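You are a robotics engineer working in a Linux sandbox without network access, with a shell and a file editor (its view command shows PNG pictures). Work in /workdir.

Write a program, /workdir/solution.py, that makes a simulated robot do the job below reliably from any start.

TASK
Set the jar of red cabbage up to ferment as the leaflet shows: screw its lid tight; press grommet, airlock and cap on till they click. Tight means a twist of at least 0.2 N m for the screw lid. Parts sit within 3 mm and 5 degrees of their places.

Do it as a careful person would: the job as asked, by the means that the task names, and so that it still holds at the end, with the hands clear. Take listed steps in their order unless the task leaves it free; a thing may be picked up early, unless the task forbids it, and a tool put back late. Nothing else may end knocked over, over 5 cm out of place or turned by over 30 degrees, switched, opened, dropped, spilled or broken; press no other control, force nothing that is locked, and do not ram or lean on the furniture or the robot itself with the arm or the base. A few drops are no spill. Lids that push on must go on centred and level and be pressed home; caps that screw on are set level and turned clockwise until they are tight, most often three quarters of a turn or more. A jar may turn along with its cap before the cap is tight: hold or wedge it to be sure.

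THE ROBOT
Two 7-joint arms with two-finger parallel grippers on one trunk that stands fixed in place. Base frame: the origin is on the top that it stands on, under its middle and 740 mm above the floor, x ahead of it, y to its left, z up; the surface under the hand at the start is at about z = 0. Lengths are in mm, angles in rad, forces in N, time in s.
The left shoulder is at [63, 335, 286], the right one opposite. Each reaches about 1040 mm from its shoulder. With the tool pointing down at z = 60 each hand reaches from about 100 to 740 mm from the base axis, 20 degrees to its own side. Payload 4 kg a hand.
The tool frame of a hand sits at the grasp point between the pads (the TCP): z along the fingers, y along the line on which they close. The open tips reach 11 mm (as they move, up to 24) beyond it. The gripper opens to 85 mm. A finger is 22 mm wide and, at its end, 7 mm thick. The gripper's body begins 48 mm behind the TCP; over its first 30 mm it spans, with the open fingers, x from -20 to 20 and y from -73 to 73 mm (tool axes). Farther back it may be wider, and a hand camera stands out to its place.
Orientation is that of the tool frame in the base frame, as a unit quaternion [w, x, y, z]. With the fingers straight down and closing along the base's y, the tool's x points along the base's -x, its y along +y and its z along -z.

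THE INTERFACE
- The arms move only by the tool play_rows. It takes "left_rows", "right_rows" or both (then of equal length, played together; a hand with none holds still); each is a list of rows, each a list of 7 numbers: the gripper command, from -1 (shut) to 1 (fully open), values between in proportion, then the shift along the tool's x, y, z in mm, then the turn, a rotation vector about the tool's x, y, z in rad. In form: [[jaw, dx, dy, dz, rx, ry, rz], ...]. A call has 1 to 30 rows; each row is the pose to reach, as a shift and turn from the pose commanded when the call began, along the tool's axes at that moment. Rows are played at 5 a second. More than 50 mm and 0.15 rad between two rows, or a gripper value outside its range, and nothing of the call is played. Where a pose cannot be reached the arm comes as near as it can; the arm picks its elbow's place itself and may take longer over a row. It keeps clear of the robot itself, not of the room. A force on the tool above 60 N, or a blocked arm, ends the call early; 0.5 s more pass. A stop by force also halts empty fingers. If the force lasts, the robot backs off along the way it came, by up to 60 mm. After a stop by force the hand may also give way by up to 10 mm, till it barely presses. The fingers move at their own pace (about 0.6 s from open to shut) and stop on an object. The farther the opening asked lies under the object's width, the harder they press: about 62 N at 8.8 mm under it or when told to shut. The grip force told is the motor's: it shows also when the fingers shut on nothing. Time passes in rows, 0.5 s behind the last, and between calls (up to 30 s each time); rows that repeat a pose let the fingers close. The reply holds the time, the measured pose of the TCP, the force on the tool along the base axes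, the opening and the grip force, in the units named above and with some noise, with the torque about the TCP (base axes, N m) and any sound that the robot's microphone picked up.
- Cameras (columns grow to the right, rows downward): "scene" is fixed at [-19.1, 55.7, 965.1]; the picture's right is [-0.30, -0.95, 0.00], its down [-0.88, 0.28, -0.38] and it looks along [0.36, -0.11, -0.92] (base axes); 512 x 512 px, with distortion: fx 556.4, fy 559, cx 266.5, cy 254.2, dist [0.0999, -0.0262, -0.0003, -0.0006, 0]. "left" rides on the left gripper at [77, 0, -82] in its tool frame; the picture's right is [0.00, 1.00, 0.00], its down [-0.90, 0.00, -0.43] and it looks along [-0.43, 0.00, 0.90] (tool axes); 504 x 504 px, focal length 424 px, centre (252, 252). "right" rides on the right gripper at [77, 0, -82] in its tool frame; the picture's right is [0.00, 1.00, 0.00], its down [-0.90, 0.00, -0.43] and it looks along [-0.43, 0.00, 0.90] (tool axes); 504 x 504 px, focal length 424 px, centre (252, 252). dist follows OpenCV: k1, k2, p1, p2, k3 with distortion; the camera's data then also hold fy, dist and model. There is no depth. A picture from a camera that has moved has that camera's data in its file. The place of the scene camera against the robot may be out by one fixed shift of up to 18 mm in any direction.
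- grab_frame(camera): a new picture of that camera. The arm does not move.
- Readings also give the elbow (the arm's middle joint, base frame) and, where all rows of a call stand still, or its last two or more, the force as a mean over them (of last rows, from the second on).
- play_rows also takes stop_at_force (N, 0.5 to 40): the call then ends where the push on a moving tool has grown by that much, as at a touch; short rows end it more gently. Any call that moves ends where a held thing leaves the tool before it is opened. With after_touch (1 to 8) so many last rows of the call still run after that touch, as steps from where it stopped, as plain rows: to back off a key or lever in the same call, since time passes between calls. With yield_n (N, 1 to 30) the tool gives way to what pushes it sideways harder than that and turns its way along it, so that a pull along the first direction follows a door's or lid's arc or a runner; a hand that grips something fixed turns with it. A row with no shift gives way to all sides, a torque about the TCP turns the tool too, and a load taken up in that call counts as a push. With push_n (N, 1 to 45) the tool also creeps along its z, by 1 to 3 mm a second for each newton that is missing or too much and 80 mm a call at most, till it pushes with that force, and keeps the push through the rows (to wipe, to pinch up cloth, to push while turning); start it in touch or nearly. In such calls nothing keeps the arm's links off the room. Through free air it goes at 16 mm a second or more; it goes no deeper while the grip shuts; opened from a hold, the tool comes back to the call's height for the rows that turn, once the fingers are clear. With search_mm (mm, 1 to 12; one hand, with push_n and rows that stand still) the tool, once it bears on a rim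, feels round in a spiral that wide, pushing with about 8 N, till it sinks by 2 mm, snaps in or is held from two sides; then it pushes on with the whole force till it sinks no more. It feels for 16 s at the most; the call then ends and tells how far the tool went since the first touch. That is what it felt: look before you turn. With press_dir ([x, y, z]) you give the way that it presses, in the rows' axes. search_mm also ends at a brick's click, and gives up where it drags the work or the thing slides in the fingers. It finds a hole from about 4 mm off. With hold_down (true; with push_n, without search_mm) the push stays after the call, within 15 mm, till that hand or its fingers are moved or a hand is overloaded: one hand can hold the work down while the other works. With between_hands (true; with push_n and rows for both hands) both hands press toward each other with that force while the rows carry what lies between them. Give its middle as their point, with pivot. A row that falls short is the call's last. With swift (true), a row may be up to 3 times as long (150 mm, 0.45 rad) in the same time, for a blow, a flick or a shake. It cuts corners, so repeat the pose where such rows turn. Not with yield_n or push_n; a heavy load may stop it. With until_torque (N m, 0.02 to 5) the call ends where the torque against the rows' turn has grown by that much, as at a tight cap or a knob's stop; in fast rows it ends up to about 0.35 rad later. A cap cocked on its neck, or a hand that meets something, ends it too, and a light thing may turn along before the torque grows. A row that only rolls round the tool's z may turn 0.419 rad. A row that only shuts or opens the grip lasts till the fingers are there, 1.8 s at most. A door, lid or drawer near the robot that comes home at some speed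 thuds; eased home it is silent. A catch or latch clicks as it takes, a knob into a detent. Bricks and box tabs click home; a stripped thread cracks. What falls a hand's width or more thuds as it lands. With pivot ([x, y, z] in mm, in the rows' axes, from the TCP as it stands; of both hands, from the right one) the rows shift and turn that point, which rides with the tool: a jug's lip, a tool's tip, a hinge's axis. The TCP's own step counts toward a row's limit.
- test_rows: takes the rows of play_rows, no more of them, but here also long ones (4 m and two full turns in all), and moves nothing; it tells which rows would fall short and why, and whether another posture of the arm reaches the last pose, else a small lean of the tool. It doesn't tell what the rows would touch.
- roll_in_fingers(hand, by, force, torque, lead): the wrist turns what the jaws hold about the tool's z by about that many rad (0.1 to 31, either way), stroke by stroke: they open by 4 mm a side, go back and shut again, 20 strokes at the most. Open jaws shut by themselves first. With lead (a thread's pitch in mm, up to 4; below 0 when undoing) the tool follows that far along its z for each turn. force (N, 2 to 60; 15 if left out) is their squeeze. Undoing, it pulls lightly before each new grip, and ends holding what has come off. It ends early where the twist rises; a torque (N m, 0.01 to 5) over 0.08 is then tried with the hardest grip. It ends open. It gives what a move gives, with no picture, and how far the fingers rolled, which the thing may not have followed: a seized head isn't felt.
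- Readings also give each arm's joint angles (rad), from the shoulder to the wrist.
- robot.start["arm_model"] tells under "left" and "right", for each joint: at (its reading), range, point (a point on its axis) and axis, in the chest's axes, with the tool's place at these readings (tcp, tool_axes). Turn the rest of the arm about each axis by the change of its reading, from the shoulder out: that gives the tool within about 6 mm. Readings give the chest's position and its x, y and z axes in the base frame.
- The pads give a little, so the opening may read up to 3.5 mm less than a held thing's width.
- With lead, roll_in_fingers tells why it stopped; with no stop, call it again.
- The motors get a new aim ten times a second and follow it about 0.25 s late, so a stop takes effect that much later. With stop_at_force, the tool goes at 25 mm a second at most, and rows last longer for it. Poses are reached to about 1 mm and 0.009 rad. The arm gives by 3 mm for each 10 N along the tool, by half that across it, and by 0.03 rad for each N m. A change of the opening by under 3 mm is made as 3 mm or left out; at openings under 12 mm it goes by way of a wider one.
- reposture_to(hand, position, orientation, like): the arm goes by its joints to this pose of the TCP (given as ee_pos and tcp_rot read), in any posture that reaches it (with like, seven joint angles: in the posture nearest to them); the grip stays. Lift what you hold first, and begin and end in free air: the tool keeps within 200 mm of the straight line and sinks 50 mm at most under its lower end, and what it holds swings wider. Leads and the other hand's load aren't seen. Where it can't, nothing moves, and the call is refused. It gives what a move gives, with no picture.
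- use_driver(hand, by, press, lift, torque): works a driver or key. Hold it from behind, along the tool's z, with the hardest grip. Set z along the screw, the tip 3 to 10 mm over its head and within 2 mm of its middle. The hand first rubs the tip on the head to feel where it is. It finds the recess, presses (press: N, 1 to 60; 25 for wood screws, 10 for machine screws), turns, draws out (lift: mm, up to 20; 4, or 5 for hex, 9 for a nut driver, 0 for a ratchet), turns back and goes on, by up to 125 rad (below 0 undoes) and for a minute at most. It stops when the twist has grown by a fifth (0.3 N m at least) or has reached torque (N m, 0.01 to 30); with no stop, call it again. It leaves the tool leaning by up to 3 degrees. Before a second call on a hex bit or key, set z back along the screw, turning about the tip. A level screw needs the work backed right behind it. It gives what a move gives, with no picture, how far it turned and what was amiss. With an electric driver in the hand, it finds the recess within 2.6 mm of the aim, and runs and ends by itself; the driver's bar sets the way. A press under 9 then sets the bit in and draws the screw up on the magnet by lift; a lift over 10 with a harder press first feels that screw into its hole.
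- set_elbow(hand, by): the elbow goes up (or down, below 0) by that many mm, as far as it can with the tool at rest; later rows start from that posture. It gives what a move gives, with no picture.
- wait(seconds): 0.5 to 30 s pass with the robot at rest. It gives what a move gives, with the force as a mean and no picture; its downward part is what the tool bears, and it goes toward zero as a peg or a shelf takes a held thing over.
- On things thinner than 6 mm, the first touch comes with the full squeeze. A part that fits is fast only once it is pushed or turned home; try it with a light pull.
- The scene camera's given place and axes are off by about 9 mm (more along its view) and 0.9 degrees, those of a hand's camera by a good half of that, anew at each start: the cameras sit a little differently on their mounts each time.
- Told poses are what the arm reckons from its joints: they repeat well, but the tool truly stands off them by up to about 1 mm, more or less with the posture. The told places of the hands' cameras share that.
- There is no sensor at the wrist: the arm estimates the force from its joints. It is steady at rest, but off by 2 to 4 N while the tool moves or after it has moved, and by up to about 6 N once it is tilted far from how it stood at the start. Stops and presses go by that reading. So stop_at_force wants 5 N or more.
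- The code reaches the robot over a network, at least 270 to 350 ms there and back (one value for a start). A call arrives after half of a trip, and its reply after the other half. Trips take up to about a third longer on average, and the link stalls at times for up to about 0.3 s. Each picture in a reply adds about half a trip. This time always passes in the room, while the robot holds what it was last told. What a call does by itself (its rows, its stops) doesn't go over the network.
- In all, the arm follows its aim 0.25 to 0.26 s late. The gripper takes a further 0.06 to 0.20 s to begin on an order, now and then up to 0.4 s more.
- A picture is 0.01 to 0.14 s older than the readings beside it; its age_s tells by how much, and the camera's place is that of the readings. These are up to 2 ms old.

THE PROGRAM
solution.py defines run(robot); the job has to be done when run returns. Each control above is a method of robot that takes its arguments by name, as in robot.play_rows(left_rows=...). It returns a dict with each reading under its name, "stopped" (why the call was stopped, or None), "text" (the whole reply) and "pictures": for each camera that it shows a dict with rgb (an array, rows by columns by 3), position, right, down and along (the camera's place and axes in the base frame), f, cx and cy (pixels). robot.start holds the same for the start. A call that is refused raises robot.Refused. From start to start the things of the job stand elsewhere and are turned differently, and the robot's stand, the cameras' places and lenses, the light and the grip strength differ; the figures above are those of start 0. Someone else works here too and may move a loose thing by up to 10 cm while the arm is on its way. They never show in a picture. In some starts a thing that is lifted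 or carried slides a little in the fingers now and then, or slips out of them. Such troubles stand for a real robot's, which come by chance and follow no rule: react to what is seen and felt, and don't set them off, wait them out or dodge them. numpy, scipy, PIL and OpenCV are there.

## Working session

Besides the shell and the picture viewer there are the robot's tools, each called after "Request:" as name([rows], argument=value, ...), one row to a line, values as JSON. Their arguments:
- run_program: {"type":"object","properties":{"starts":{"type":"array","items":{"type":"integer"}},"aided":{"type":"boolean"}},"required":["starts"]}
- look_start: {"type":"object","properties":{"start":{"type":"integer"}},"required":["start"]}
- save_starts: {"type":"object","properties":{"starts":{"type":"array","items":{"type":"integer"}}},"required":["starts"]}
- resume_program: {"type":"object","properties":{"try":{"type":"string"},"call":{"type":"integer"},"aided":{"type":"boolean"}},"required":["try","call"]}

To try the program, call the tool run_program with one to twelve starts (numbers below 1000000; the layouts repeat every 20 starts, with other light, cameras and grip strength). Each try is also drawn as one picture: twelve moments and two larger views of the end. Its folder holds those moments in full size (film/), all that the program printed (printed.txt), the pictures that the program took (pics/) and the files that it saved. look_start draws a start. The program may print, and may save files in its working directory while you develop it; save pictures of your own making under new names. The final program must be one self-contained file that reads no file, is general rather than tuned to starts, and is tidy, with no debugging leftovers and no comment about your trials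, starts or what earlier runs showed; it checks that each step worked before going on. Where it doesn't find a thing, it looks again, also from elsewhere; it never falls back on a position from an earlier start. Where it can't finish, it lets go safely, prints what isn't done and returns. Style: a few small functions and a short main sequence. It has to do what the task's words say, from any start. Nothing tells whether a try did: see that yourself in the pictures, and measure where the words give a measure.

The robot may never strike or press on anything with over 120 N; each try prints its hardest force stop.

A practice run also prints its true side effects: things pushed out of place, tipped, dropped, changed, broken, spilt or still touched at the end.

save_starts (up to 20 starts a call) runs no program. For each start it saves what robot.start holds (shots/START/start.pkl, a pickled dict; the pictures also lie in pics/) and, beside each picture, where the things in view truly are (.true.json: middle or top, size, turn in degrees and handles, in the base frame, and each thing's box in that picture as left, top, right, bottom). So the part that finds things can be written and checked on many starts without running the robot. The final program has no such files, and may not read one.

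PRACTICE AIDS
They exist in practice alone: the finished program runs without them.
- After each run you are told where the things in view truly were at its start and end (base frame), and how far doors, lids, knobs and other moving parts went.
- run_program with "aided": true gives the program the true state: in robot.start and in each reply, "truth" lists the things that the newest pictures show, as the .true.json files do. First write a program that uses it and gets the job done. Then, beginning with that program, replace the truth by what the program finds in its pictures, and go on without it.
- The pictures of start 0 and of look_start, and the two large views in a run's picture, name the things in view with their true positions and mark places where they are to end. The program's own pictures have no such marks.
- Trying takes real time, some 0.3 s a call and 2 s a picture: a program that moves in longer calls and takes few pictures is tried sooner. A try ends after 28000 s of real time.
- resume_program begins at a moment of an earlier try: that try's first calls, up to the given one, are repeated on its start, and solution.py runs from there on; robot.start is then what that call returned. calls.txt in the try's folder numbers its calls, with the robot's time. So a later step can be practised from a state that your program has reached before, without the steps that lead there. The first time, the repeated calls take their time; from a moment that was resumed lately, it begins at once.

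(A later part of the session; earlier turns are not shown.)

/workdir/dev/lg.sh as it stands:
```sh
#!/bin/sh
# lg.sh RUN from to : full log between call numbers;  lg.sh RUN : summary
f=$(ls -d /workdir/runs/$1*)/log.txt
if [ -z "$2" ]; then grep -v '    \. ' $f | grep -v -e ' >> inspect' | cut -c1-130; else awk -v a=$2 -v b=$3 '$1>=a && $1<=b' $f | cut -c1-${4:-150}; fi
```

```bash
cd /workdir && dev/lg.sh 024 72 117 135 | grep -v repo | tail -n +7
```

```text
 80   232    . play r [224.4 150.   35. ] F [ 0.1  1.1 -2.1] Tz 0.03 w 18.9 q [-0.   0.3] stop  
 81   233    . play r [224.3 149.7  34.7] F [ 0.2  1.4 -1.7] Tz 0.0 w 5.6 q [-0.   0.3]   
 82   235    . play r [224.5 150.1 125.2] F [-2.1 -1.1 -4.1] Tz -0.02 w 5.6 q [-0.   0.3]   
 82   235 >> set_on  right sealing ring
 83   238    . play r [224.5 149.9 254.1] F [ 0.   0.1 -2.2] Tz -0.01 w 5.6 q [-0.   0.3]   
 84   240    . play r [326.5 -39.4 254.6] F [-3.5  1.2 -3.1] Tz -0.08 w 5.6 q [0.  0.8]   
 85   240 fit pic24 sealing ring 0.74/73/78 moved [-0.2 -0.1  0.8] tilt 0.0 err [0.8 0.5 0.2] true [362.0, -40.0, 239.0] tilt 0
 85   240 fit pic24 jar 0.42 moved [-1.5 -0.7  0. ] tilt 0.0 err [0.1 0.5 0. ] true [325.0, 14.0, 70.0] tilt 0
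 86   243    . play r [289.1  15.  173.2] F [-1.7 -0.6 -0.2] Tz 0.1 w 5.6 q [-0.   0.6]   
 87   243 fit pic25 sealing ring 0.68/68/72 moved [ 0.  -0.1 -0. ] tilt 0.0 err [ 0.6 -0.7  0. ] true [325.0, 15.0, 158.0] tilt 0
 88   245    . play r [289.4  14.8 171.2] F [-1.2 -0.5 -0.9] Tz -0.02 w 5.6 q [-0.   0.6]   
 89   247    . play r [289.6  14.7 163.9] F [-3.8 -1.5 -0.6] Tz -0.04 w 5.6 q [-0.   0.6] stop  the force on the tool changed by as 
 90   249    . play r [289.6  14.7 163.9] F [-3.2 -0.6 -1.5] Tz -0.01 w 12.8 q [-0.   0.6]   
 91   250    . play r [289.   14.6 194.1] F [-2.8 -1.4 -0.9] Tz 0.01 w 12.8 q [-0.   0.6]   
 91   250 >> inspect  right sealing ring 
 92   252    . play r [288.9  15.2 214.3] F [-1.   0.1 -0.9] Tz 0.05 w 85.1 q [-0.   0.6]   
 93   252 fit pic26 sealing ring 0.34/33/40 moved [-0.4  2.7 -1.2] tilt 0.0 err [-40.2   1.2 -76. ] true [365.0, 16.0, 212.0] tilt 0
 93   252 >> take  screw lid
 94   255    . play r [288.6  14.3 340.3] F [-1.  -0.7 -1.7] Tz 0.03 w 85.1 q [-0.   0.6]   
 97   274    . play l [ 105.8 -132.9  140.2] F [-0.5  0.6 -1.4] Tz -0.01 w 54.4 q [-0.  -2.5]   
 98   274 fit pic27 screw lid 0.74 moved [-0.1  0.3  0. ] tilt 0.0 err [1.3 0.4 0. ] true [104.0, -133.0, 22.0] tilt 0
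 99   276    . play l [ 104.8 -131.9   79.8] F [0.  0.4 0.3] Tz -0.08 w 54.4 q [-0.  -2.5]   
100   276 fit pic28 screw lid 0.69 moved [-0.2 -0.2  0. ] tilt 0.0 err [1.1 0.1 0. ] true [104.0, -133.0, 22.0] tilt 0
101   278    . play l [ 105.3 -133.    77.9] F [0.2 0.9 0.8] Tz -0.11 w 54.4 q [-0.  -2.5]   
102   281    . play l [ 105.1 -132.4   49.7] F [-0.2 -0.3  0.4] Tz 0.03 w 54.4 q [ 0.  -2.5] stop  
103   283    . play l [ 105.2 -132.6   50.1] F [-0.2 -0.2  0.5] Tz 0.03 w 39.2 q [ 0.  -2.5]   
104   285    . play l [ 104.7 -132.4  140.5] F [ 0.5  1.7 -2.3] Tz -0.1 w 39.2 q [ 0.  -2.5]   
104   285 >> set_on  left screw lid
105   287    . play l [ 104.7 -132.6  256. ] F [ 0.2  1.1 -2. ] Tz -0.06 w 39.2 q [ 0.  -2.5]   
106   290    . play l [297.9 -33.4 255.4] F [ 1.1  0.8 -0.9] Tz -0.05 w 39.2 q [ 0.1 -2. ]   
107   290 fit pic29 screw lid 0.61/60/63 moved [-0.4 -0.2  0. ] tilt 0.5 err [0.1 0.5 0.3] true [298.0, -34.0, 227.0] tilt 0
107   290 fit pic29 sealing ring 0.32 moved [-4.9  5.5  0. ] tilt 0.0 err [ 86.2 672.  130.2] true [234.0, -652.0, 7.0] tilt 0
108   292    . play l [320.7  20.5 206.9] F [-0.6  2.5 -1.3] Tz -0.06 w 39.2 q [ 0.1 -1.9]   
109   292 fit pic30 screw lid 0.59/59/60 moved [ 0.1  0.  -0. ] tilt 0.9 err [ 1.1 -0.3 -0.2] true [320.0, 20.0, 179.0] tilt 0
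110   295    . play l [320.5  20.4 204.5] F [ 0.3  2.  -1.5] Tz -0.05 w 39.2 q [ 0.1 -1.9]   
111   297    . play l [320.9  19.8 184.4] F [ 0.1  1.6 -0.7] Tz 0.0 w 39.2 q [ 0.1 -1.9] stop  the force on the tool changed by as 
112   299    . play l [320.8  19.8 184.3] F [ 0.4  1.4 -0.5] Tz 0.03 w 39.2 q [ 0.1 -1.9] stop  the force on the tool changed by as 
112   299 !! set_on it stuck 14 mm too high
113   302    . play l [321.1  21.1 244.5] F [ 0.   2.  -2.1] Tz -0.07 w 39.2 q [ 0.1 -1.9]   
113   302 >> set_on  left screw lid
114   303    . play l [321.   21.  256.2] F [-0.3  1.5 -1.5] Tz -0.05 w 39.2 q [ 0.1 -1.9]   
115   305    . play l [293.2 -25.8 255.6] F [ 0.8  1.1 -1.8] Tz -0.08 w 39.2 q [ 0.1 -2. ]   
116   305 fit pic31 screw lid 0.61/60/61 moved [0.  0.2 0.1] tilt 0.5 err [ 0.3 -0.1  0.5] true [293.0, -26.0, 227.0] tilt 1
116   305 fit pic31 sealing ring 0.27 moved [3.  6.7 0. ] tilt 0.0 err [ 89.2 678.8 130.2] true [234.0, -652.0, 7.0] tilt 0
117   307    . play l [323.9  28.6 206.6] F [-0.1  0.1 -0.9] Tz 0.1 w 39.2 q [ 0.1 -1.8]   
```

View /workdir/runs/024_start2/film.png

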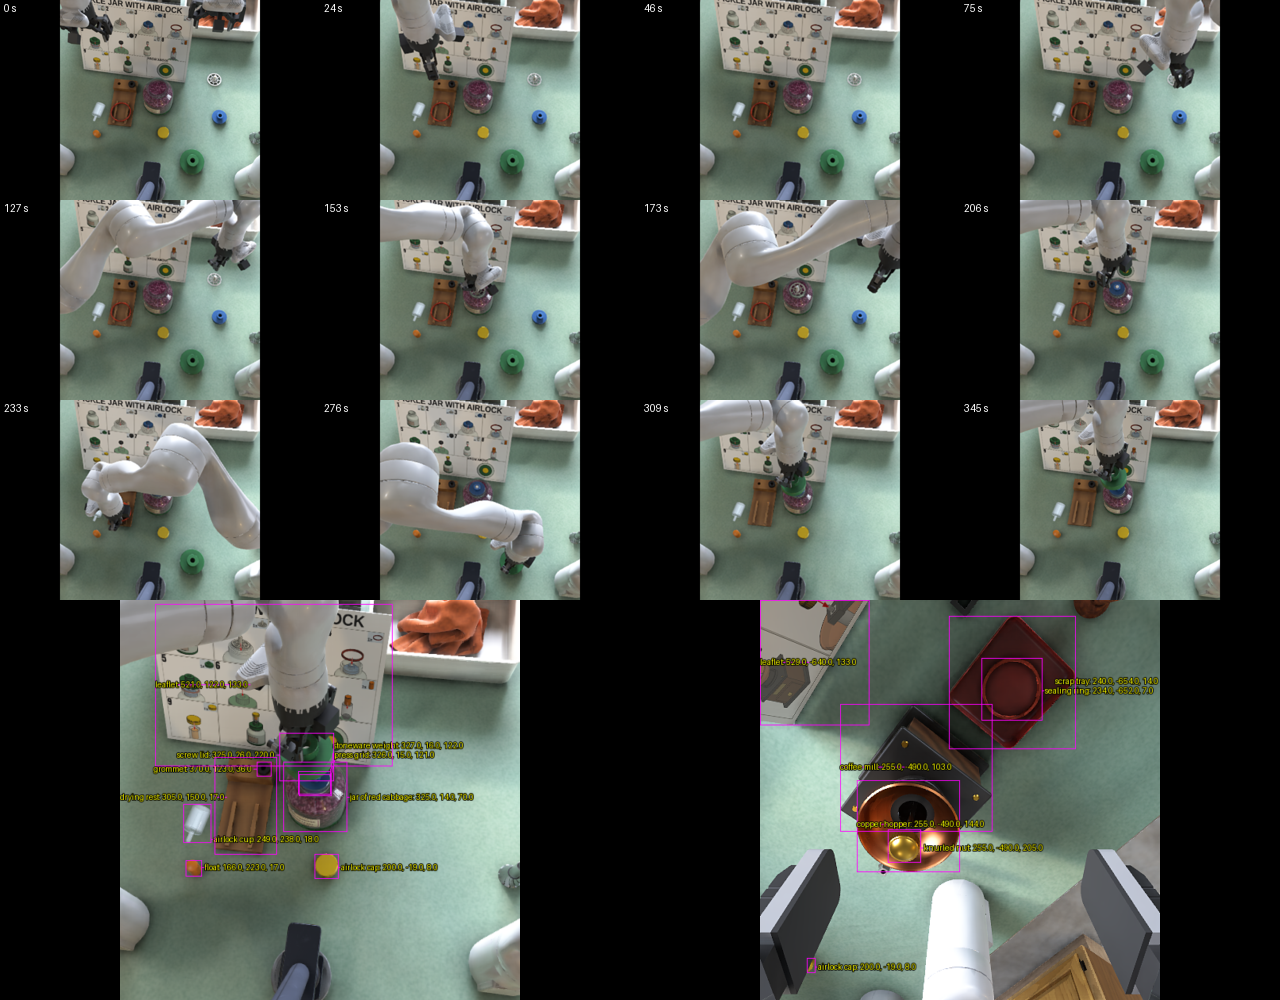

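```bash
cd /workdir && ls && wc -l src/* dev/*.py && cat src/a_geom.py src/b_vision.py
```

```text
build.sh
dev
pics
runs
shots
solution.py
src
start0
tmp
   89 src/a_geom.py
  227 src/b_vision.py
   90 src/c_things.py
  108 src/d_arm.py
  110 src/e_scene.py
   96 src/f_plan.py
  197 src/g_steps.py
   26 dev/data.py
   46 dev/dims.py
   14 dev/e1.py
   34 dev/e2.py
   18 dev/e20.py
   23 dev/e3.py
   20 dev/e4.py
   16 dev/e5.py
   19 dev/e6.py
   15 dev/e7.py
   10 dev/e8.py
   20 dev/e9.py
    6 dev/elib.py
  122 dev/lib0.py
   84 dev/log.py
   12 dev/mont.py
   17 dev/s1.py
    9 dev/sheet.py
   16 dev/show.py
   32 dev/vt.py
 1476 total
"""Set a jar of red cabbage up to ferment: grid, weight, ring, lid, grommet, airlock, float, cap.

Lengths are in mm, angles in rad and forces in N. A pose is a 4 x 4 matrix, in the base frame
unless said otherwise. A part's own z is its axis, pointing up as it sits on the jar.
"""
import copy
from dataclasses import dataclass

import cv2
import numpy as np
from scipy.spatial.transform import Rotation

UP = np.array([0.0, 0.0, 1.0])
inverse = np.linalg.inv
length = np.linalg.norm


class Trouble(Exception):
    """A step did not work out."""


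# ---------------------------------------------------------------- geometry

def pose(x=0.0, y=0.0, z=0.0, rx=0.0, ry=0.0, rz=0.0):
    """A shift and a rotation vector as a pose."""
    matrix = np.eye(4)
    matrix[:3, :3] = Rotation.from_rotvec([rx, ry, rz]).as_matrix()
    matrix[:3, 3] = x, y, z
    return matrix


def step_of(matrix):
    """A pose as a shift and a rotation vector."""
    return np.r_[matrix[:3, 3], Rotation.from_matrix(matrix[:3, :3]).as_rotvec()]


def apply(matrix, points):
    return points @ matrix[:3, :3].T + matrix[:3, 3]


def raised(matrix, by):
    return pose(z=by) @ matrix


def tilt(matrix):
    """Angle between a pose's z and the vertical, up or down."""
    return np.arccos(min(1.0, abs(matrix[2, 2])))


def azimuth(vector):
    return np.arctan2(vector[1], vector[0])


def pointing(place, yaw, lean=0.0):
    """Tool pose: fingers down, camera towards yaw; lean tips the wrist away from the camera's side."""
    return pose(*place, rz=yaw) @ pose(ry=-lean) @ pose(rx=np.pi)


def fingertip(opening):
    """How far the fingertips reach beyond the TCP."""
    return 0.92 * np.sqrt(57.15 ** 2 - (opening / 2 - 4.9) ** 2) - 28.6


class Solid:
    """A box about a pose's origin, or with two half sizes a cylinder about its z."""

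    def __init__(self, where, *half):
        self.into, self.half = inverse(where), np.array(half, float)

    def distance(self, points):
        """Signed distance of points from the surface."""
        local = np.abs(apply(self.into, points))
        if len(self.half) == 2:
            local = np.stack([np.hypot(local[..., 0], local[..., 1]), local[..., 2]], -1)
        gap = local - self.half
        return length(np.maximum(gap, 0), axis=-1) + np.minimum(gap.max(-1), 0)

    def blocks(self, points, eye):
        """Whether it lies between each point and the eye."""
        start = apply(self.into, points)
        ray = apply(self.into, eye) - start + 1e-9
        middles, spans = -start / ray, (self.half[[0, -2, -1]] - 0.3) / np.abs(ray)
        if len(self.half) == 2:
            rate = np.sum(ray[..., :2] ** 2, -1, keepdims=True)
            middles[..., :2] = -np.sum((start * ray)[..., :2], -1, keepdims=True) / rate
            room = (self.half[0] - 0.3) ** 2 - np.sum((start + middles * ray)[..., :2] ** 2, -1, keepdims=True)
            spans[..., :2] = np.sqrt(np.maximum(room, 0) / rate)
        return np.maximum((middles - spans).max(-1), 0) < np.minimum((middles + spans).min(-1), 1)


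# ---------------------------------------------------------------- shapes

@dataclass(frozen=True)
class Round:
    """Cylinders (radius, from z, to z) on one axis; one of no height is just a rim."""
    cylinders: tuple
    clear: bool = False
    bulk: tuple = ()
    hollow: float = -1.0

    def solids(self, where):
        return [Solid(where @ pose(z=(low + high) / 2), radius, (high - low) / 2)
                for radius, low, high in self.bulk or self.cylinders if high > low]

    def outline(self, eye):
        """Points on the edges that face the eye, and the edges' directions."""
        points, tangents = [], []
        for radius, low, high in self.cylinders:
            angles = np.linspace(0, 2 * np.pi, int(16 + 1.5 * radius), endpoint=False)
            out = np.column_stack([np.cos(angles), np.sin(angles), 0 * angles])
            for z, open_face in {low: eye[2] < low, high: eye[2] > high}.items():
                seen = out[(out @ eye > radius) | open_face | self.clear]
                points.append(radius * seen + z * UP)
                tangents.append(np.cross(UP, seen))
            if length(eye[:2]) > radius:
                heights = np.arange(low + 2, high - 1, 2.5)[:, None] * UP
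                for angle in azimuth(eye) + np.array([-1, 1]) * np.arccos(radius / length(eye[:2])):
                    points.append(heights + radius * np.array([np.cos(angle), np.sin(angle), 0]))
                    tangents.append(0 * heights + UP)
        return np.vstack(points), np.vstack(tangents)


class Hoop(Round):
    """A thin ring, whose outline runs on both sides of its wall."""

    def outline(self, eye):
        (radius, low, high), = self.cylinders
        angles = np.linspace(0, 2 * np.pi, 90, endpoint=False)
        out = np.column_stack([np.cos(angles), np.sin(angles), 0 * angles])
        core, tangents = (radius + self.hollow) / 2 * out + (low + high) / 2 * UP, np.cross(UP, out)
        across = np.cross(tangents, eye - core)
        across /= length(across, axis=1, keepdims=True)
        halves = [np.sum(across * out, 1) * (radius - self.hollow) / 2, across[:, 2] * (high - low) / 2]
        across *= length(halves, 1.5, axis=0)[:, None]
        return np.vstack([core + across, core - across]), np.vstack([tangents, tangents])


@dataclass(frozen=True)
class Edged:
    """Straight edges, each given by its two ends, and boxes (middle, turn, half sizes)."""
    edges: list
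    boxes: tuple = ()
    clear: bool = False
    hollow: float = -1.0

    def solids(self, where):
        return [Solid(where @ pose(*middle, *turned), *half) for middle, turned, half in self.boxes]

    def outline(self, eye):
        starts, ends = np.array(self.edges, float).transpose(1, 0, 2)
        shares = np.linspace(0.1, 0.9, 16)[:, None, None]
        tangents = (ends - starts) / length(ends - starts, axis=1, keepdims=True)
        return (starts + shares * (ends - starts)).reshape(-1, 3), np.tile(tangents, (16, 1))


def rectangle(near, far, half_width):
    """The four edges of a rectangle from a near (x, z) to a far one."""
    corners = [(x, side * half_width, z) for (x, z), side in ((near, -1), (near, 1), (far, 1), (far, -1))]
    return list(zip(corners, corners[1:] + corners[:1]))


PADS = Edged([tuple((x, side * y, z) for x, y, z in edge) for side in (-1, 1) for edge in (
    ((-10.8, 42.6, 7.5), (-10.8, 42.6, -21.7)), ((-7.8, 42.6, 10.5), (7.8, 42.6, 10.5)),
    ((10.8, 44.2, 8.5), (10.8, 44.2, -26.7)), ((10.8, 49.35, 8.5), (10.8, 49.35, -26.7)),
    ((10.8, 44.2, 7.55), (10.8, 49.35, 7.55)), ((10.8, 44.2, -26.7), (10.8, 49.35, -26.7)))])


def finger_solids(tool, opening):
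    tip = fingertip(opening)
    return [Solid(tool @ pose(0, side * (opening / 2 + thick / 2), tip - behind), wide, thick / 2, long)
            for side in (-1, 1) for wide, thick, behind, long in ((11.5, 8, 18.5, 19), (8, 15, 30, 18), (12, 26, 55, 20))]


# ---------------------------------------------------------------- vision

def edge_field(image):
    """At each pixel, cos and sin of twice the edge's direction, scaled to about 1 on a clean edge."""
    dx, dy = (np.atleast_3d(cv2.Sobel(image, cv2.CV_32F, *order, scale=0.125)) for order in ((1, 0), (0, 1)))
    xx, yy, xy = (dx * dx).sum(2), (dy * dy).sum(2), (dx * dy).sum(2)
    around = cv2.GaussianBlur(xx + yy, (0, 0), 2.0)
    return np.dstack([xx - yy, 2 * xy]) / (2 * around + 1.5e-3)[..., None]


class View:
    """A picture of a hand's camera, with the place it was taken from."""

    def __init__(self, arm, picture):
        self.arm, self.fingers = arm, finger_solids(arm.pose, arm.width)
        self.told = np.eye(4)
        self.told[:3] = np.column_stack([picture[key] for key in ("right", "down", "along", "position")])
        self.told_mount = inverse(arm.pose) @ self.told
        self.focal, self.centre = picture["f"], np.array([picture["cx"], picture["cy"]])
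        self.shades = cv2.GaussianBlur(np.log(np.float32(picture["rgb"]) + 16), (0, 0), 0.7)
        self.edges = edge_field(self.shades)

    @property
    def tool(self):
        return self.told @ inverse(self.arm.told_mount)

    @property
    def camera(self):
        return self.tool @ self.arm.mount

    def project(self, points):
        local = apply(inverse(self.camera), points)
        return self.centre + self.focal * local[..., :2] / np.maximum(local[..., 2:], 1.0)

    def sees(self, points, solids):
        """Which points are in the picture and behind neither a finger nor a solid."""
        pixels = self.project(points)
        seen = np.all((pixels > 3) & (pixels < np.array(self.shades.shape[1::-1]) - 4), axis=-1)
        for solid in self.fingers + solids:
            seen[seen] = ~solid.blocks(points[seen], self.camera[:3, 3])
        return seen


def trace(shape, where, frame, view, hiders):
    """A shape's visible outline in a view: pixels, edge directions and how the pixels follow a frame's moves."""
    points, tangents = shape.outline(apply(inverse(where), view.camera[:3, 3]))
    seen = view.sees(apply(where, points), hiders + ([] if shape.clear else shape.solids(where)))
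    points, tangents = apply(where, points[seen]), tangents[seen] @ where[:3, :3].T
    pixels = view.project(points)
    along = view.project(points + 0.1 * tangents) - pixels
    angle = 2 * np.arctan2(along[:, 0], -along[:, 1])
    slopes = [view.project(apply(moved(frame, nudge), points)) - pixels for nudge in 1e-4 * np.eye(6)]
    return pixels, np.column_stack([np.cos(angle), np.sin(angle)]), np.array(slopes) * 1e4


def moved(frame, step):
    """The motion that a shift along a frame's axes and a turn round them make."""
    return frame @ pose(*step) @ inverse(frame)


def fit(shape, where, frame, spread, views, hiders, rounds=12):
    """Move a shape, within about spread along and round a frame's axes, till its outline lies on edges.

    Gives its pose and the share of the outline that is borne out.
    """
    dice, spread = np.random.default_rng(0), np.array(spread, float)
    mean, scatter = np.zeros(6), np.diag(spread)
    for count in range(rounds):
        if count % 3 == 0:
            origin, traces = mean, [trace(shape, moved(frame, mean) @ where, frame, view, hiders) for view in views]
        total = sum(len(pixels) for pixels, _, _ in traces)
        if total < 20:
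            return where, 0.0
        offsets = dice.normal(size=(1500 if count < 2 else 300, 6)) @ scatter
        scores = np.zeros(len(offsets))
        for view, (pixels, directions, slopes) in zip(views, traces):
            if len(pixels):
                moves = np.tensordot(offsets, slopes, 1)
                blur = float(np.clip(0.15 * moves.std(), 0.01, 3.0))
                spots = np.float32(pixels + moves + np.tensordot(mean - origin, slopes, 1))
                found = cv2.remap(cv2.GaussianBlur(view.edges, (0, 0), blur), spots, None, cv2.INTER_LINEAR)
                scores += np.einsum("kni,ni->k", found, directions) * np.hypot(1, blur) / (total + 12 * len(views))
        stray = np.sum(((mean + offsets) / (spread + 1e-9)) ** 2, axis=1)
        best = offsets[np.argsort(0.002 * stray - scores)[:20]]
        mean = mean + best.mean(0)
        scatter = np.linalg.qr(np.vstack([(best - best.mean(0)) / np.sqrt(20), 0.3 * scatter]))[1]
    return moved(frame, mean) @ where, float(scores.max())


def calibrate(arm, views):
    """Find where the camera really sits on the hand, from the open fingers' pads in its pictures."""
    arm.mount = arm.told_mount = views[0].told_mount @ pose(
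        *np.mean([step_of(inverse(views[0].told_mount) @ view.told_mount) for view in views], 0))
    still = copy.copy(views[0])
    still.edges, still.fingers = np.median([view.edges for view in views], 0), []
    pads, score = fit(PADS, still.tool, still.tool, (4, 4, 6, 0.005, 0.005, 0.005), [still], [], rounds=21)
    arm.mount = inverse(pads) @ still.camera
    return score


MAP_STEP = 3.0


def lattice(x_from, x_to, y_to):
    x, y = np.meshgrid(np.arange(x_from, x_to, MAP_STEP), np.arange(-y_to, y_to, MAP_STEP))
    return np.dstack([x, y, 0 * x])


MAP = lattice(-60, 600, 504)


def level_map(views, colour, height, hiders):
    """A measure of colour drawn on a level plane and averaged over the views, and where it is known."""
    total, count = np.zeros((2, *MAP.shape[:2]), np.float32)
    for view in views:
        seen = view.sees(MAP[::2, ::2] + height * UP, hiders).repeat(2, 0).repeat(2, 1)
        pixels = np.float32(view.project(MAP + height * UP))
        total += seen * cv2.remap(colour(view.shades), pixels, None, cv2.INTER_LINEAR, None, cv2.BORDER_REPLICATE)
        count += seen
    return total / np.maximum(count, 1), np.float32(count > 0)


def likely_poses(thing, attitudes, views, hiders, count=6):
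    """Poses at which the thing's plan stands out best in its colour, each with the contrast."""
    height = apply(attitudes[0], thing.face * UP)[2] - 0.5
    colour, known = level_map(views, thing.colour, height, hiders)
    patch, contrasts = lattice(-228, 229, 228) + height * UP, []
    for attitude in attitudes:
        away = thing.shape.solids(attitude)[0].distance(patch)
        away = np.maximum(away, thing.shape.hollow - length(patch[..., :2], axis=-1))
        means = []
        for zone in (away < 0.5, (away > 3) & (away < 12)):
            shown, total = (cv2.filter2D(layer, -1, np.float32(zone / zone.sum()), borderType=cv2.BORDER_CONSTANT)
                            for layer in (known, colour))
            means.append(np.where(shown > 0.5, total / np.maximum(shown, 0.5), np.nan))
        contrasts.append(np.nan_to_num(means[0] - means[1], nan=-1.0))
    contrast, poses = np.max(contrasts, 0), []
    for _ in range(count):
        cell = np.unravel_index(contrast.argmax(), contrast.shape)
        poses.append((pose(*MAP[cell]) @ attitudes[np.argmax([layer[cell] for layer in contrasts])], contrast[cell]))
        contrast[length(MAP - MAP[cell], axis=-1) < 30] = -1
    return poses
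```

```bash
cd /workdir && cat src/c_things.py src/d_arm.py
```

```text
# ---------------------------------------------------------------- the things

def tinted(red, blue, within):
    """Likeness to a hue, given as the logs of red and of blue over green."""
    return lambda shades: np.maximum(0, 1 - np.hypot(shades[..., 0] - shades[..., 1] - red,
                                                     shades[..., 2] - shades[..., 1] - blue) / within)


def white(shades):
    """How much paler than its surroundings."""
    level = np.uint8(45 * shades.min(2))
    return np.clip((np.float32(level) - cv2.medianBlur(level, 121)) / 12, 0, 1)


def black(shades):
    return tinted(0.03, -0.03, 0.35)(shades) * np.clip((4.9 - shades.max(2)) / 0.8, 0, 1)


def not_green(shades):
    return 4 * np.clip(shades[..., 0] - shades[..., 1], -0.25, 0.08)


def turned(attitude, yaws=np.arange(24) * np.pi / 12):
    return [pose(rz=yaw) @ attitude for yaw in yaws]


@dataclass(frozen=True, eq=False)
class Thing:
    name: str
    shape: object
    colour: object
    face: float                 # height, in its own frame, at which it is widest
    attitudes: tuple            # lists of the ways it may lie
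    seat: float = 0.0           # its height over the table once home


@dataclass(frozen=True, eq=False, kw_only=True)
class Part(Thing):
    width: float                # where it is gripped
    squeeze: float              # how far under that width the fingers are asked
    pinches: tuple              # points (y, z) at which to grip it, the best first
    base: Thing                 # what it is centred on
    leans: tuple = (0.0, -0.25, 0.25)
    proud: float = 0.0          # how much higher it may be let go
    press: float = None         # opening of the fingers that press it home


UPRIGHT = [pose()]
LEAFLET = Thing("leaflet", Edged(rectangle((0, 0), (134, 265), 210),
                                 tuple(((67 + 0.892 * half, 0, 132.5 - 0.451 * half), (0, 0.468, 0), (half, 210, 148.5))
                                       for half in (10, 70))),
                not_green, 2, (turned(pose(), np.linspace(-0.3, 0.3, 13)),))
REST = Thing("drying rest", Edged(rectangle((-160, 8), (30, 8), 45) + rectangle((-20, 34), (20, 34), 45), (
    ((-65, 0, 4), (0, 0, 0), (95, 45, 4)), ((0, 0, 17), (0, 0, 0), (20, 45, 17)),
    ((-111, 22, 8), (0, 0, 0), (46, 4, 8)), ((-111, -22, 8), (0, 0, 0), (46, 4, 8)))),
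    tinted(0.33, -0.33, 0.45), 8, (turned(pose()),))
JAR = Thing("jar", Round(((57.7, 86, 86), (55.5, 83.5, 83.5), (39, 106, 106), (36.2, 103, 103),
                          (38.8, 132.5, 132.5), (33.8, 138.7, 138.7), (31.2, 139, 139)), clear=True,
                         bulk=((58, 0, 88), (50, 88, 98), (40, 98, 140))),
            tinted(0.4, 0.2, 0.5), 85, (UPRIGHT,))
WIDE_LEANS = (0.0, -0.25, 0.25, -0.5, 0.5)
GRID = Part("press grid", Round(((28.9, 0, 3.6), (23.9, 3.6, 3.6), (5.9, 3.6, 28.5), (3.6, 31, 31)), hollow=23),
            white, 3.8, (UPRIGHT,), width=12, squeeze=4, pinches=((0, 19),), base=JAR, seat=105)
WEIGHT = Part("weight", Round(((27.9, 1.2, 11.1), (11.9, 11.1, 25), (6.4, 25, 25))),
              tinted(-0.35, 0.38, 0.4), 11, (UPRIGHT,), width=24, squeeze=5, pinches=((0, 20.5),), base=GRID, seat=109)
RING = Part("sealing ring", Hoop(((38.7, 0, 6.8),), clear=True, hollow=33.8),
            tinted(0.78, -0.25, 0.45), 6.4, ([pose(z=16)], UPRIGHT), width=5, squeeze=5, 
            pinches=((36, 1), (36, 6.5), (36, 8)), base=JAR, seat=134, leans=(0.0,), proud=22)
LID = Part("screw lid", Round(((42.1, 0, 24.1), (20, 24.1, 44), (8.3, 44, 44))),
           tinted(-0.52, -0.35, 0.35), 24, (UPRIGHT,), width=40, squeeze=10, pinches=((0, 34),),
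           base=RING, seat=120, proud=7)
GROMMET = Part("grommet", Round(((12.9, 7.5, 18), (5, 18, 18))),
               black, 18, ([pose(z=27)],), width=26, squeeze=6, pinches=((0, 15.5),),
               base=LID, seat=157, proud=3, press=0)
CUP = Part("airlock cup", Round(((18, 23, 71), (14.8, 71, 71), (16, 21, 21), (4.7, 1.5, 21))),
           white, 45, (turned(pose(z=18, ry=np.pi / 2)),), width=36, squeeze=4, pinches=((0, 42), (0, 52), (0, 24)),
           base=GROMMET, seat=154, leans=(-0.8, -0.6, -1.0, -1.25, -np.pi / 2), proud=8, press=22)
FLOAT = Part("float", Round(((10.9, 0, 34),)),
             tinted(0.53, -0.85, 0.4), 30, (UPRIGHT,), width=22, squeeze=4, pinches=((0, 31),),
             base=CUP, seat=185, leans=WIDE_LEANS, proud=20)
CAP = Part("airlock cap", Round(((21.5, 0, 15),)),
           tinted(0.17, -1.1, 0.55), 15, (UPRIGHT,), width=43, squeeze=4, pinches=((0, 10),),
           base=CUP, seat=213, leans=WIDE_LEANS, proud=5, press=12)
PARTS = (GRID, WEIGHT, RING, LID, GROMMET, CUP, FLOAT, CAP)

ROBOT_SOLIDS = [Solid(pose(z=42), 54, 43), Solid(pose(-5, 0, 56), 85, 28, 56),
                Solid(pose(-75, 0, 405, ry=-0.25), 20, 310),
                Solid(pose(60, 330, 170), 52, 170), Solid(pose(60, -330, 170), 52, 170)]


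# ---------------------------------------------------------------- the arms

UPPER_ARM, FOREARM, WRIST_TO_TCP = 420.8, 314.4, 309.5
JOINT_LIMITS = np.array([3.05, 2.2, 3.05, 2.53, 3.05, 2.04, 3.05])
TRAVEL_HEIGHT = 340.0


class Arm:
    """One arm, its gripper and its camera."""

    def __init__(self, robot, side):
        self.robot, self.side = robot, side
        self.sign = 1 if side == "left" else -1
        self.shoulder = np.array([60.0, 330.0 * self.sign, 285.8])
        self.opening = 85.0         # as last asked
        self.load = None            # pose of the held part in the tool's frame
        self.mount = None           # pose of the camera in the tool's frame
        self.clicks = 0
        self.read(robot.start, np.eye(4))

    def read(self, reply, aim):
        """Take in the readings; the aim is the pose that the next rows start from."""
        place, quat, self.force, self.torque, self.width = (
            np.array(reply[f"{self.side}_{key}"], float) for key in
            ("ee_pos", "tcp_rot", "contact_force", "ft_torque", "gripper_width"))
        self.pose = pose(*place, *Rotation.from_quat(np.roll(quat, -1)).as_rotvec())
        self.clicks += "snap" in str(reply.get("heard"))
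        lag = step_of(inverse(aim) @ self.pose)
        self.aim = self.pose if reply.get("stopped") or length(lag[:3]) > 2.5 or length(lag[3:]) > 0.02 else aim

    def holds(self):
        return self.width > self.opening + 1.2

    def posture(self, tool):
        """Joint angles, elbow up, for a pose of the tool, and the least margin to a limit."""
        reach = apply(tool, -WRIST_TO_TCP * UP) - self.shoulder
        bend = (reach @ reach - UPPER_ARM ** 2 - FOREARM ** 2) / (2 * UPPER_ARM * FOREARM)
        elbow = np.arccos(np.clip(bend, -1, 1))
        lift = np.arctan2(length(reach[:2]), reach[2]) - np.arctan2(
            FOREARM * np.sin(elbow), UPPER_ARM + FOREARM * np.cos(elbow))
        wrist = pose(ry=-lift - elbow) @ pose(rz=-azimuth(reach)) @ tool
        joints = np.array([-azimuth(reach), lift, 0, elbow, azimuth(wrist[:, 2]), np.arccos(wrist[2, 2]),
                           np.arctan2(-wrist[2, 1], wrist[2, 0])])
        joints[::2] *= self.sign
        return joints, min(*(JOINT_LIMITS - np.abs(joints)), elbow - 0.25, joints[5] - 0.25)

    def above(self, tool):
        """The pose at travelling height over a pose, drawn in where it would be out of reach."""
        high = raised(tool, max(0.0, TRAVEL_HEIGHT - tool[2, 3]))
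        reach = apply(high, -WRIST_TO_TCP * UP) - self.shoulder
        high[:2, 3] -= reach[:2] * max(0.0, 1 - np.sqrt(700 ** 2 - reach[2] ** 2) / length(reach[:2]))
        return high

    def outward(self, place, by=0.0):
        """Fingers down at a place, with the camera on the side away from the shoulder and then turned on."""
        return pointing(place, azimuth(place - self.shoulder) + by)

    def play(self, steps, **options):
        """Play rows of a shift and a turn in the tool's axes, at the opening last asked."""
        rows = [[self.opening / 42.5 - 1, *map(float, step)] for step in steps]
        self.read(self.robot.play_rows(**{f"{self.side}_rows": rows}, **options), self.aim @ pose(*steps[-1]))

    def grip(self, opening):
        self.opening = opening
        self.play(np.zeros((4, 6)))

    def glide(self, target):
        """Go straight to a pose through free air, easing in and out."""
        for _ in range(3):
            step = step_of(inverse(self.aim) @ target)
            count = 2 + int(max(length(step[:3]) / 28, length(step[3:]) / 0.08))
            self.play(np.outer(np.r_[1 - np.cos(np.linspace(0, np.pi, count + 1)[1:]), 2] / 2, step))
            if length(self.force) > 25:
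                raise Trouble("the hand met something")
            if length((self.aim - target)[:3, 3]) < 0.3:
                return
        raise Trouble("the arm fell short")

    def lower(self, height, slack):
        """Go slowly down to a height, or to a touch; tells whether it got within slack of it."""
        for _ in range(2):
            step = np.r_[(height - self.aim[2, 3]) * self.aim[2, :3], 0, 0, 0]
            self.play(np.linspace(0, step, 2 + min(29, int(length(step) / 3)))[1:], stop_at_force=6)
            if self.pose[2, 3] < height + slack:
                return True
        return False

    def rise(self, by):
        """Ease off what the hand bears on and go straight up."""
        self.play(np.outer(np.linspace(0.1, 1, 10) ** 2, np.r_[by * self.aim[2, :3], 0, 0, 0]))

    def swing(self, target):
        """Go up to travelling height and by the joints to a pose there."""
        if self.pose[2, 3] < TRAVEL_HEIGHT - 5:
            self.glide(self.above(self.aim))
        quat = np.roll(Rotation.from_matrix(target[:3, :3]).as_quat(), 1)
        self.read(self.robot.reposture_to(hand=self.side, position=target[:3, 3].tolist(), orientation=quat.tolist(),
                                          like=self.posture(target)[0].tolist()), target)

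    def park(self):
        place = np.array([280.0, 600.0 * self.sign, 380.0])
        if length(self.pose[:3, 3] - place) > 10:
            self.swing(self.outward(place))

    def look(self):
        return View(self, self.robot.grab_frame(camera=self.side)["pictures"][self.side])
```

```bash
cd /workdir && cat src/e_scene.py src/f_plan.py
```

```text
# ---------------------------------------------------------------- keeping track

SEEN = 0.22                     # least share of a thing's outline that counts as seeing it


def top_of(thing):
    return max(high for _, _, high in thing.shape.cylinders)


def middle(thing, where):
    """Level axes at a thing's middle."""
    return pose(*apply(where, thing.face * UP))


def sliding(thing, where, by):
    """The spread of a thing that can only slide and turn on its support."""
    turns = isinstance(thing.shape, Edged) or tilt(where) > 0.5
    return by, by, 0, 0, 0, turns * by / (100 if isinstance(thing.shape, Edged) else 40)


def simplest(thing, where, frame, spreads, views, hiders, margin=0.08):
    """Fit a thing within a small spread, and within a wide one only if that is better by a margin."""
    small, wide = (fit(thing.shape, where, frame, spread, views, hiders, 15) for spread in spreads)
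    return wide if wide[1] > small[1] + margin else small


class Scene:
    """Where everything was last seen."""

    def __init__(self, robot):
        self.arms = [Arm(robot, "left"), Arm(robot, "right")]
        self.poses = {}
        self.stack = [JAR]

    def solids(self, *but):
        return ROBOT_SOLIDS + [solid for thing, where in self.poses.items() if thing not in but
                               for solid in thing.shape.solids(where)]

    def hiders(self, thing):
        return self.solids(*(self.stack if thing in self.stack else [thing]))

    def seat(self, part):
        return pose(*self.poses[part.base][:2, 3], part.seat)

    def top(self):
        return max(thing.seat + top_of(thing) for thing in self.stack)

    def put(self, thing, where):
        """Note a thing's pose; what is on the jar moves as one."""
        self.poses[thing] = where
        for other in self.stack * (thing in self.stack):
            self.poses[other] = pose(*where[:2, 3], other.seat)

    def lose(self, thing):
        """Forget where a thing is, so that it is searched for."""
        del self.poses[JAR if thing in self.stack else thing]

    def refit(self, thing, view, by):
        """Find a thing within some mm of its last place."""
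        where = self.poses[thing]
        where, score = fit(thing.shape, where, middle(thing, where), sliding(thing, where, by), [view],
                           self.hiders(thing))
        if score < SEEN:
            self.lose(thing)
            raise Trouble(f"the {thing.name} is not where it was")
        self.put(thing, where)

    def search(self, thing, views):
        """Find a thing anywhere on the table."""
        hiders, found = self.hiders(thing), []
        for attitudes in [[pose(z=thing.seat)]] if thing in self.stack else thing.attitudes:
            for where, contrast in likely_poses(thing, attitudes, views, hiders):
                where, score = fit(thing.shape, where, middle(thing, where), sliding(thing, where, 5), views, hiders, 9)
                found.append((score * contrast, where, score))
        _, where, score = max(found, key=lambda candidate: candidate[0])
        spread = (3, 3, 5, 0.12, 0.12, 0.05) if thing in PARTS and thing not in self.stack else np.zeros(6)
        where, score = simplest(thing, where, middle(thing, where), (sliding(thing, where, 2), spread), views, hiders)
        if score > SEEN:
            self.put(thing, where)

    def make_room(self, arm):
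        self.arms[self.arms[0] is arm].park()

    def survey(self, shift):
        """Look round with the free hands and find the jar and all that is not yet on it."""
        views = []
        for arm in self.arms:
            if arm.load is None:
                self.make_room(arm)
                arm.grip(85)
                for yaw in np.linspace(-2.6, 2.6, 6):
                    arm.swing(arm.outward(np.array([290 - shift, (130 - shift) * arm.sign, TRAVEL_HEIGHT]), yaw))
                    views.append(arm.look())
                if arm.mount is None:
                    calibrate(arm, views[-6:])
        on_jar = next(thing for thing in (LID, RING, JAR) if thing in self.stack)
        loose = [part for part in PARTS if part not in self.stack]
        for thing in [LEAFLET, on_jar, REST] + loose:
            self.search(thing, views)

    def find(self, *things):
        """Look round, from other places if need be, till the things are found."""
        for shift in (0, 70, -70, None):
            missing = [thing.name for thing in things if thing not in self.poses]
            if missing and shift is None:
                raise Trouble("not found: " + ", ".join(missing))
            if missing:
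                self.survey(shift)


# ---------------------------------------------------------------- choosing how to hold the hand

LOOK_RISE = 90.0
WORST_STRAIN = 10.0
YAWS = np.arange(24) * np.pi / 12


def hand_balls(opening):
    """The hand as balls (x, y, z, radius) in the tool's frame."""
    balls = [(83, 0, -95, 24), (0, 0, -63, 20)] + [(0, 0, z, 46) for z in range(-125, -330, -40)]
    for side in (-1, 1):
        balls += [(55, 28 * side, -150, 22), (0, 25 * side, -63, 20), (0, side * (43 + 0.12 * opening), -63, 20)]
        for behind, radius in ((3.5, 3.5), (12, 3.5), (22, 6.5), (38, 9), (59, 15)):
            balls += [(x * max(0, 11 - radius), side * (opening / 2 + radius), fingertip(opening) - behind, radius)
                      for x in (-1, 0, 1)]
    return np.array(balls)


def surroundings(scene, arm, *but):
    """What a hand has to keep off: the things, the table, the other arm and the neighbours' places."""
    sides = [where[1, 3] for where in scene.poses.values()]
    return scene.solids(*but) + [
        Solid(pose(z=-50), 2000, 2000, 50), Solid(pose(60, -330 * arm.sign, 400), 60, 400),
        Solid(pose(350, min(sides) - 220, 0), 250, 100, 270), Solid(pose(350, max(sides) + 260, 0), 250, 100, 270),
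        Solid(pose(700, 0, 0), 60, 2000, 270)]


def rooms(tool, stops, balls, solids):
    """How near the hand comes to each solid on a way through some places, its attitude kept."""
    way = np.vstack([np.linspace(start, end, 7) for start, end in zip(stops, stops[1:])])
    points = way[:, None] + balls[:, :3] @ tool[:3, :3].T
    return np.array([np.min(solid.distance(points) - balls[:, 3]) for solid in solids])


def strain(arm, tool, balls, solids):
    """How awkward it is to come down to a pose: joints near their limits, little room, a leaning hand."""
    stops = tool, raised(tool, LOOK_RISE), arm.above(tool)
    margin = min(arm.posture(stop)[1] for stop in stops)
    if margin < 0.04:
        return np.inf
    room = rooms(tool, [stop[:3, 3] for stop in stops], balls, solids)
    return np.sum(np.exp(-room / 10) + 2 * np.maximum(0, 0.5 - room)) + 0.05 / margin + 0.5 * tilt(tool)


def approaches(arm, where, hold, opening, solids):
    """The tool's poses round a part's axis that are at hold in the part's frame, each with its strain."""
    balls, tools = hand_balls(opening), [where @ pose(rz=yaw) @ hold for yaw in YAWS]
    return [(cost, tool) for tool in tools if (cost := strain(arm, tool, balls, solids)) < WORST_STRAIN]


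def turn_between(one, other):
    return np.arccos(np.clip((np.sum(one[:3, :3] * other[:3, :3]) - 1) / 2, -1, 1))


def nearest(tool, choices):
    """The easiest of some approaches for a tool that comes from a pose, and its cost."""
    return min(((cost + 0.4 * turn_between(tool, other), other) for cost, other in choices),
               key=lambda pair: pair[0], default=(np.inf, None))


def holds_on(part):
    """The tool's poses in the part's frame at which it can be gripped, each with a handicap."""
    for rank, (y, z) in enumerate(part.pinches):
        for lean in part.leans:
            yield 1.5 * rank, (pointing((0, y, z + 6 * abs(np.sin(lean))), 0, lean)
                               @ pose(z=6 - fingertip(part.width)))


def plan_grip(scene, part):
    """The arm, the hold and the tool's pose that suit best both where the part lies and where it is to go."""
    options = []
    for arm in scene.arms:
        around, by_jar = surroundings(scene, arm, part), surroundings(scene, arm, part, *scene.stack)
        for handicap, hold in holds_on(part):
            takings = approaches(arm, scene.poses[part], hold, part.width + 14, around)
            settings = takings and approaches(arm, scene.seat(part), hold, part.width + 8, by_jar)
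            options += [(handicap + cost + nearest(tool, settings)[0], arm, hold, tool) for cost, tool in takings]
    cost, *choice = min(options, key=lambda option: option[0], default=[np.inf])
    if cost == np.inf:
        raise Trouble(f"no room to take the {part.name}")
    return choice


def carry(scene, arm, part, target):
    """Bring a part to a pose of the tool: straight across where the way is free, else by way of travelling height."""
    corner = raised(arm.aim, max(0.0, target[2, 3] - arm.aim[2, 3]))
    balls = np.vstack([hand_balls(part.width), np.r_[apply(arm.load, part.face * UP), 45]])
    way = [raised(target, 15) * share + corner * (1 - share) for share in np.linspace(0, 1, 6)]
    if (turn_between(corner, target) < 0.3 and min(arm.posture(stop)[1] for stop in way) > 0.03 and
            rooms(corner, [corner[:3, 3], target[:3, 3]], balls, surroundings(scene, arm, part)).min() > 10):
        arm.glide(corner)
    else:
        arm.swing(arm.above(target))
    arm.glide(target)
```

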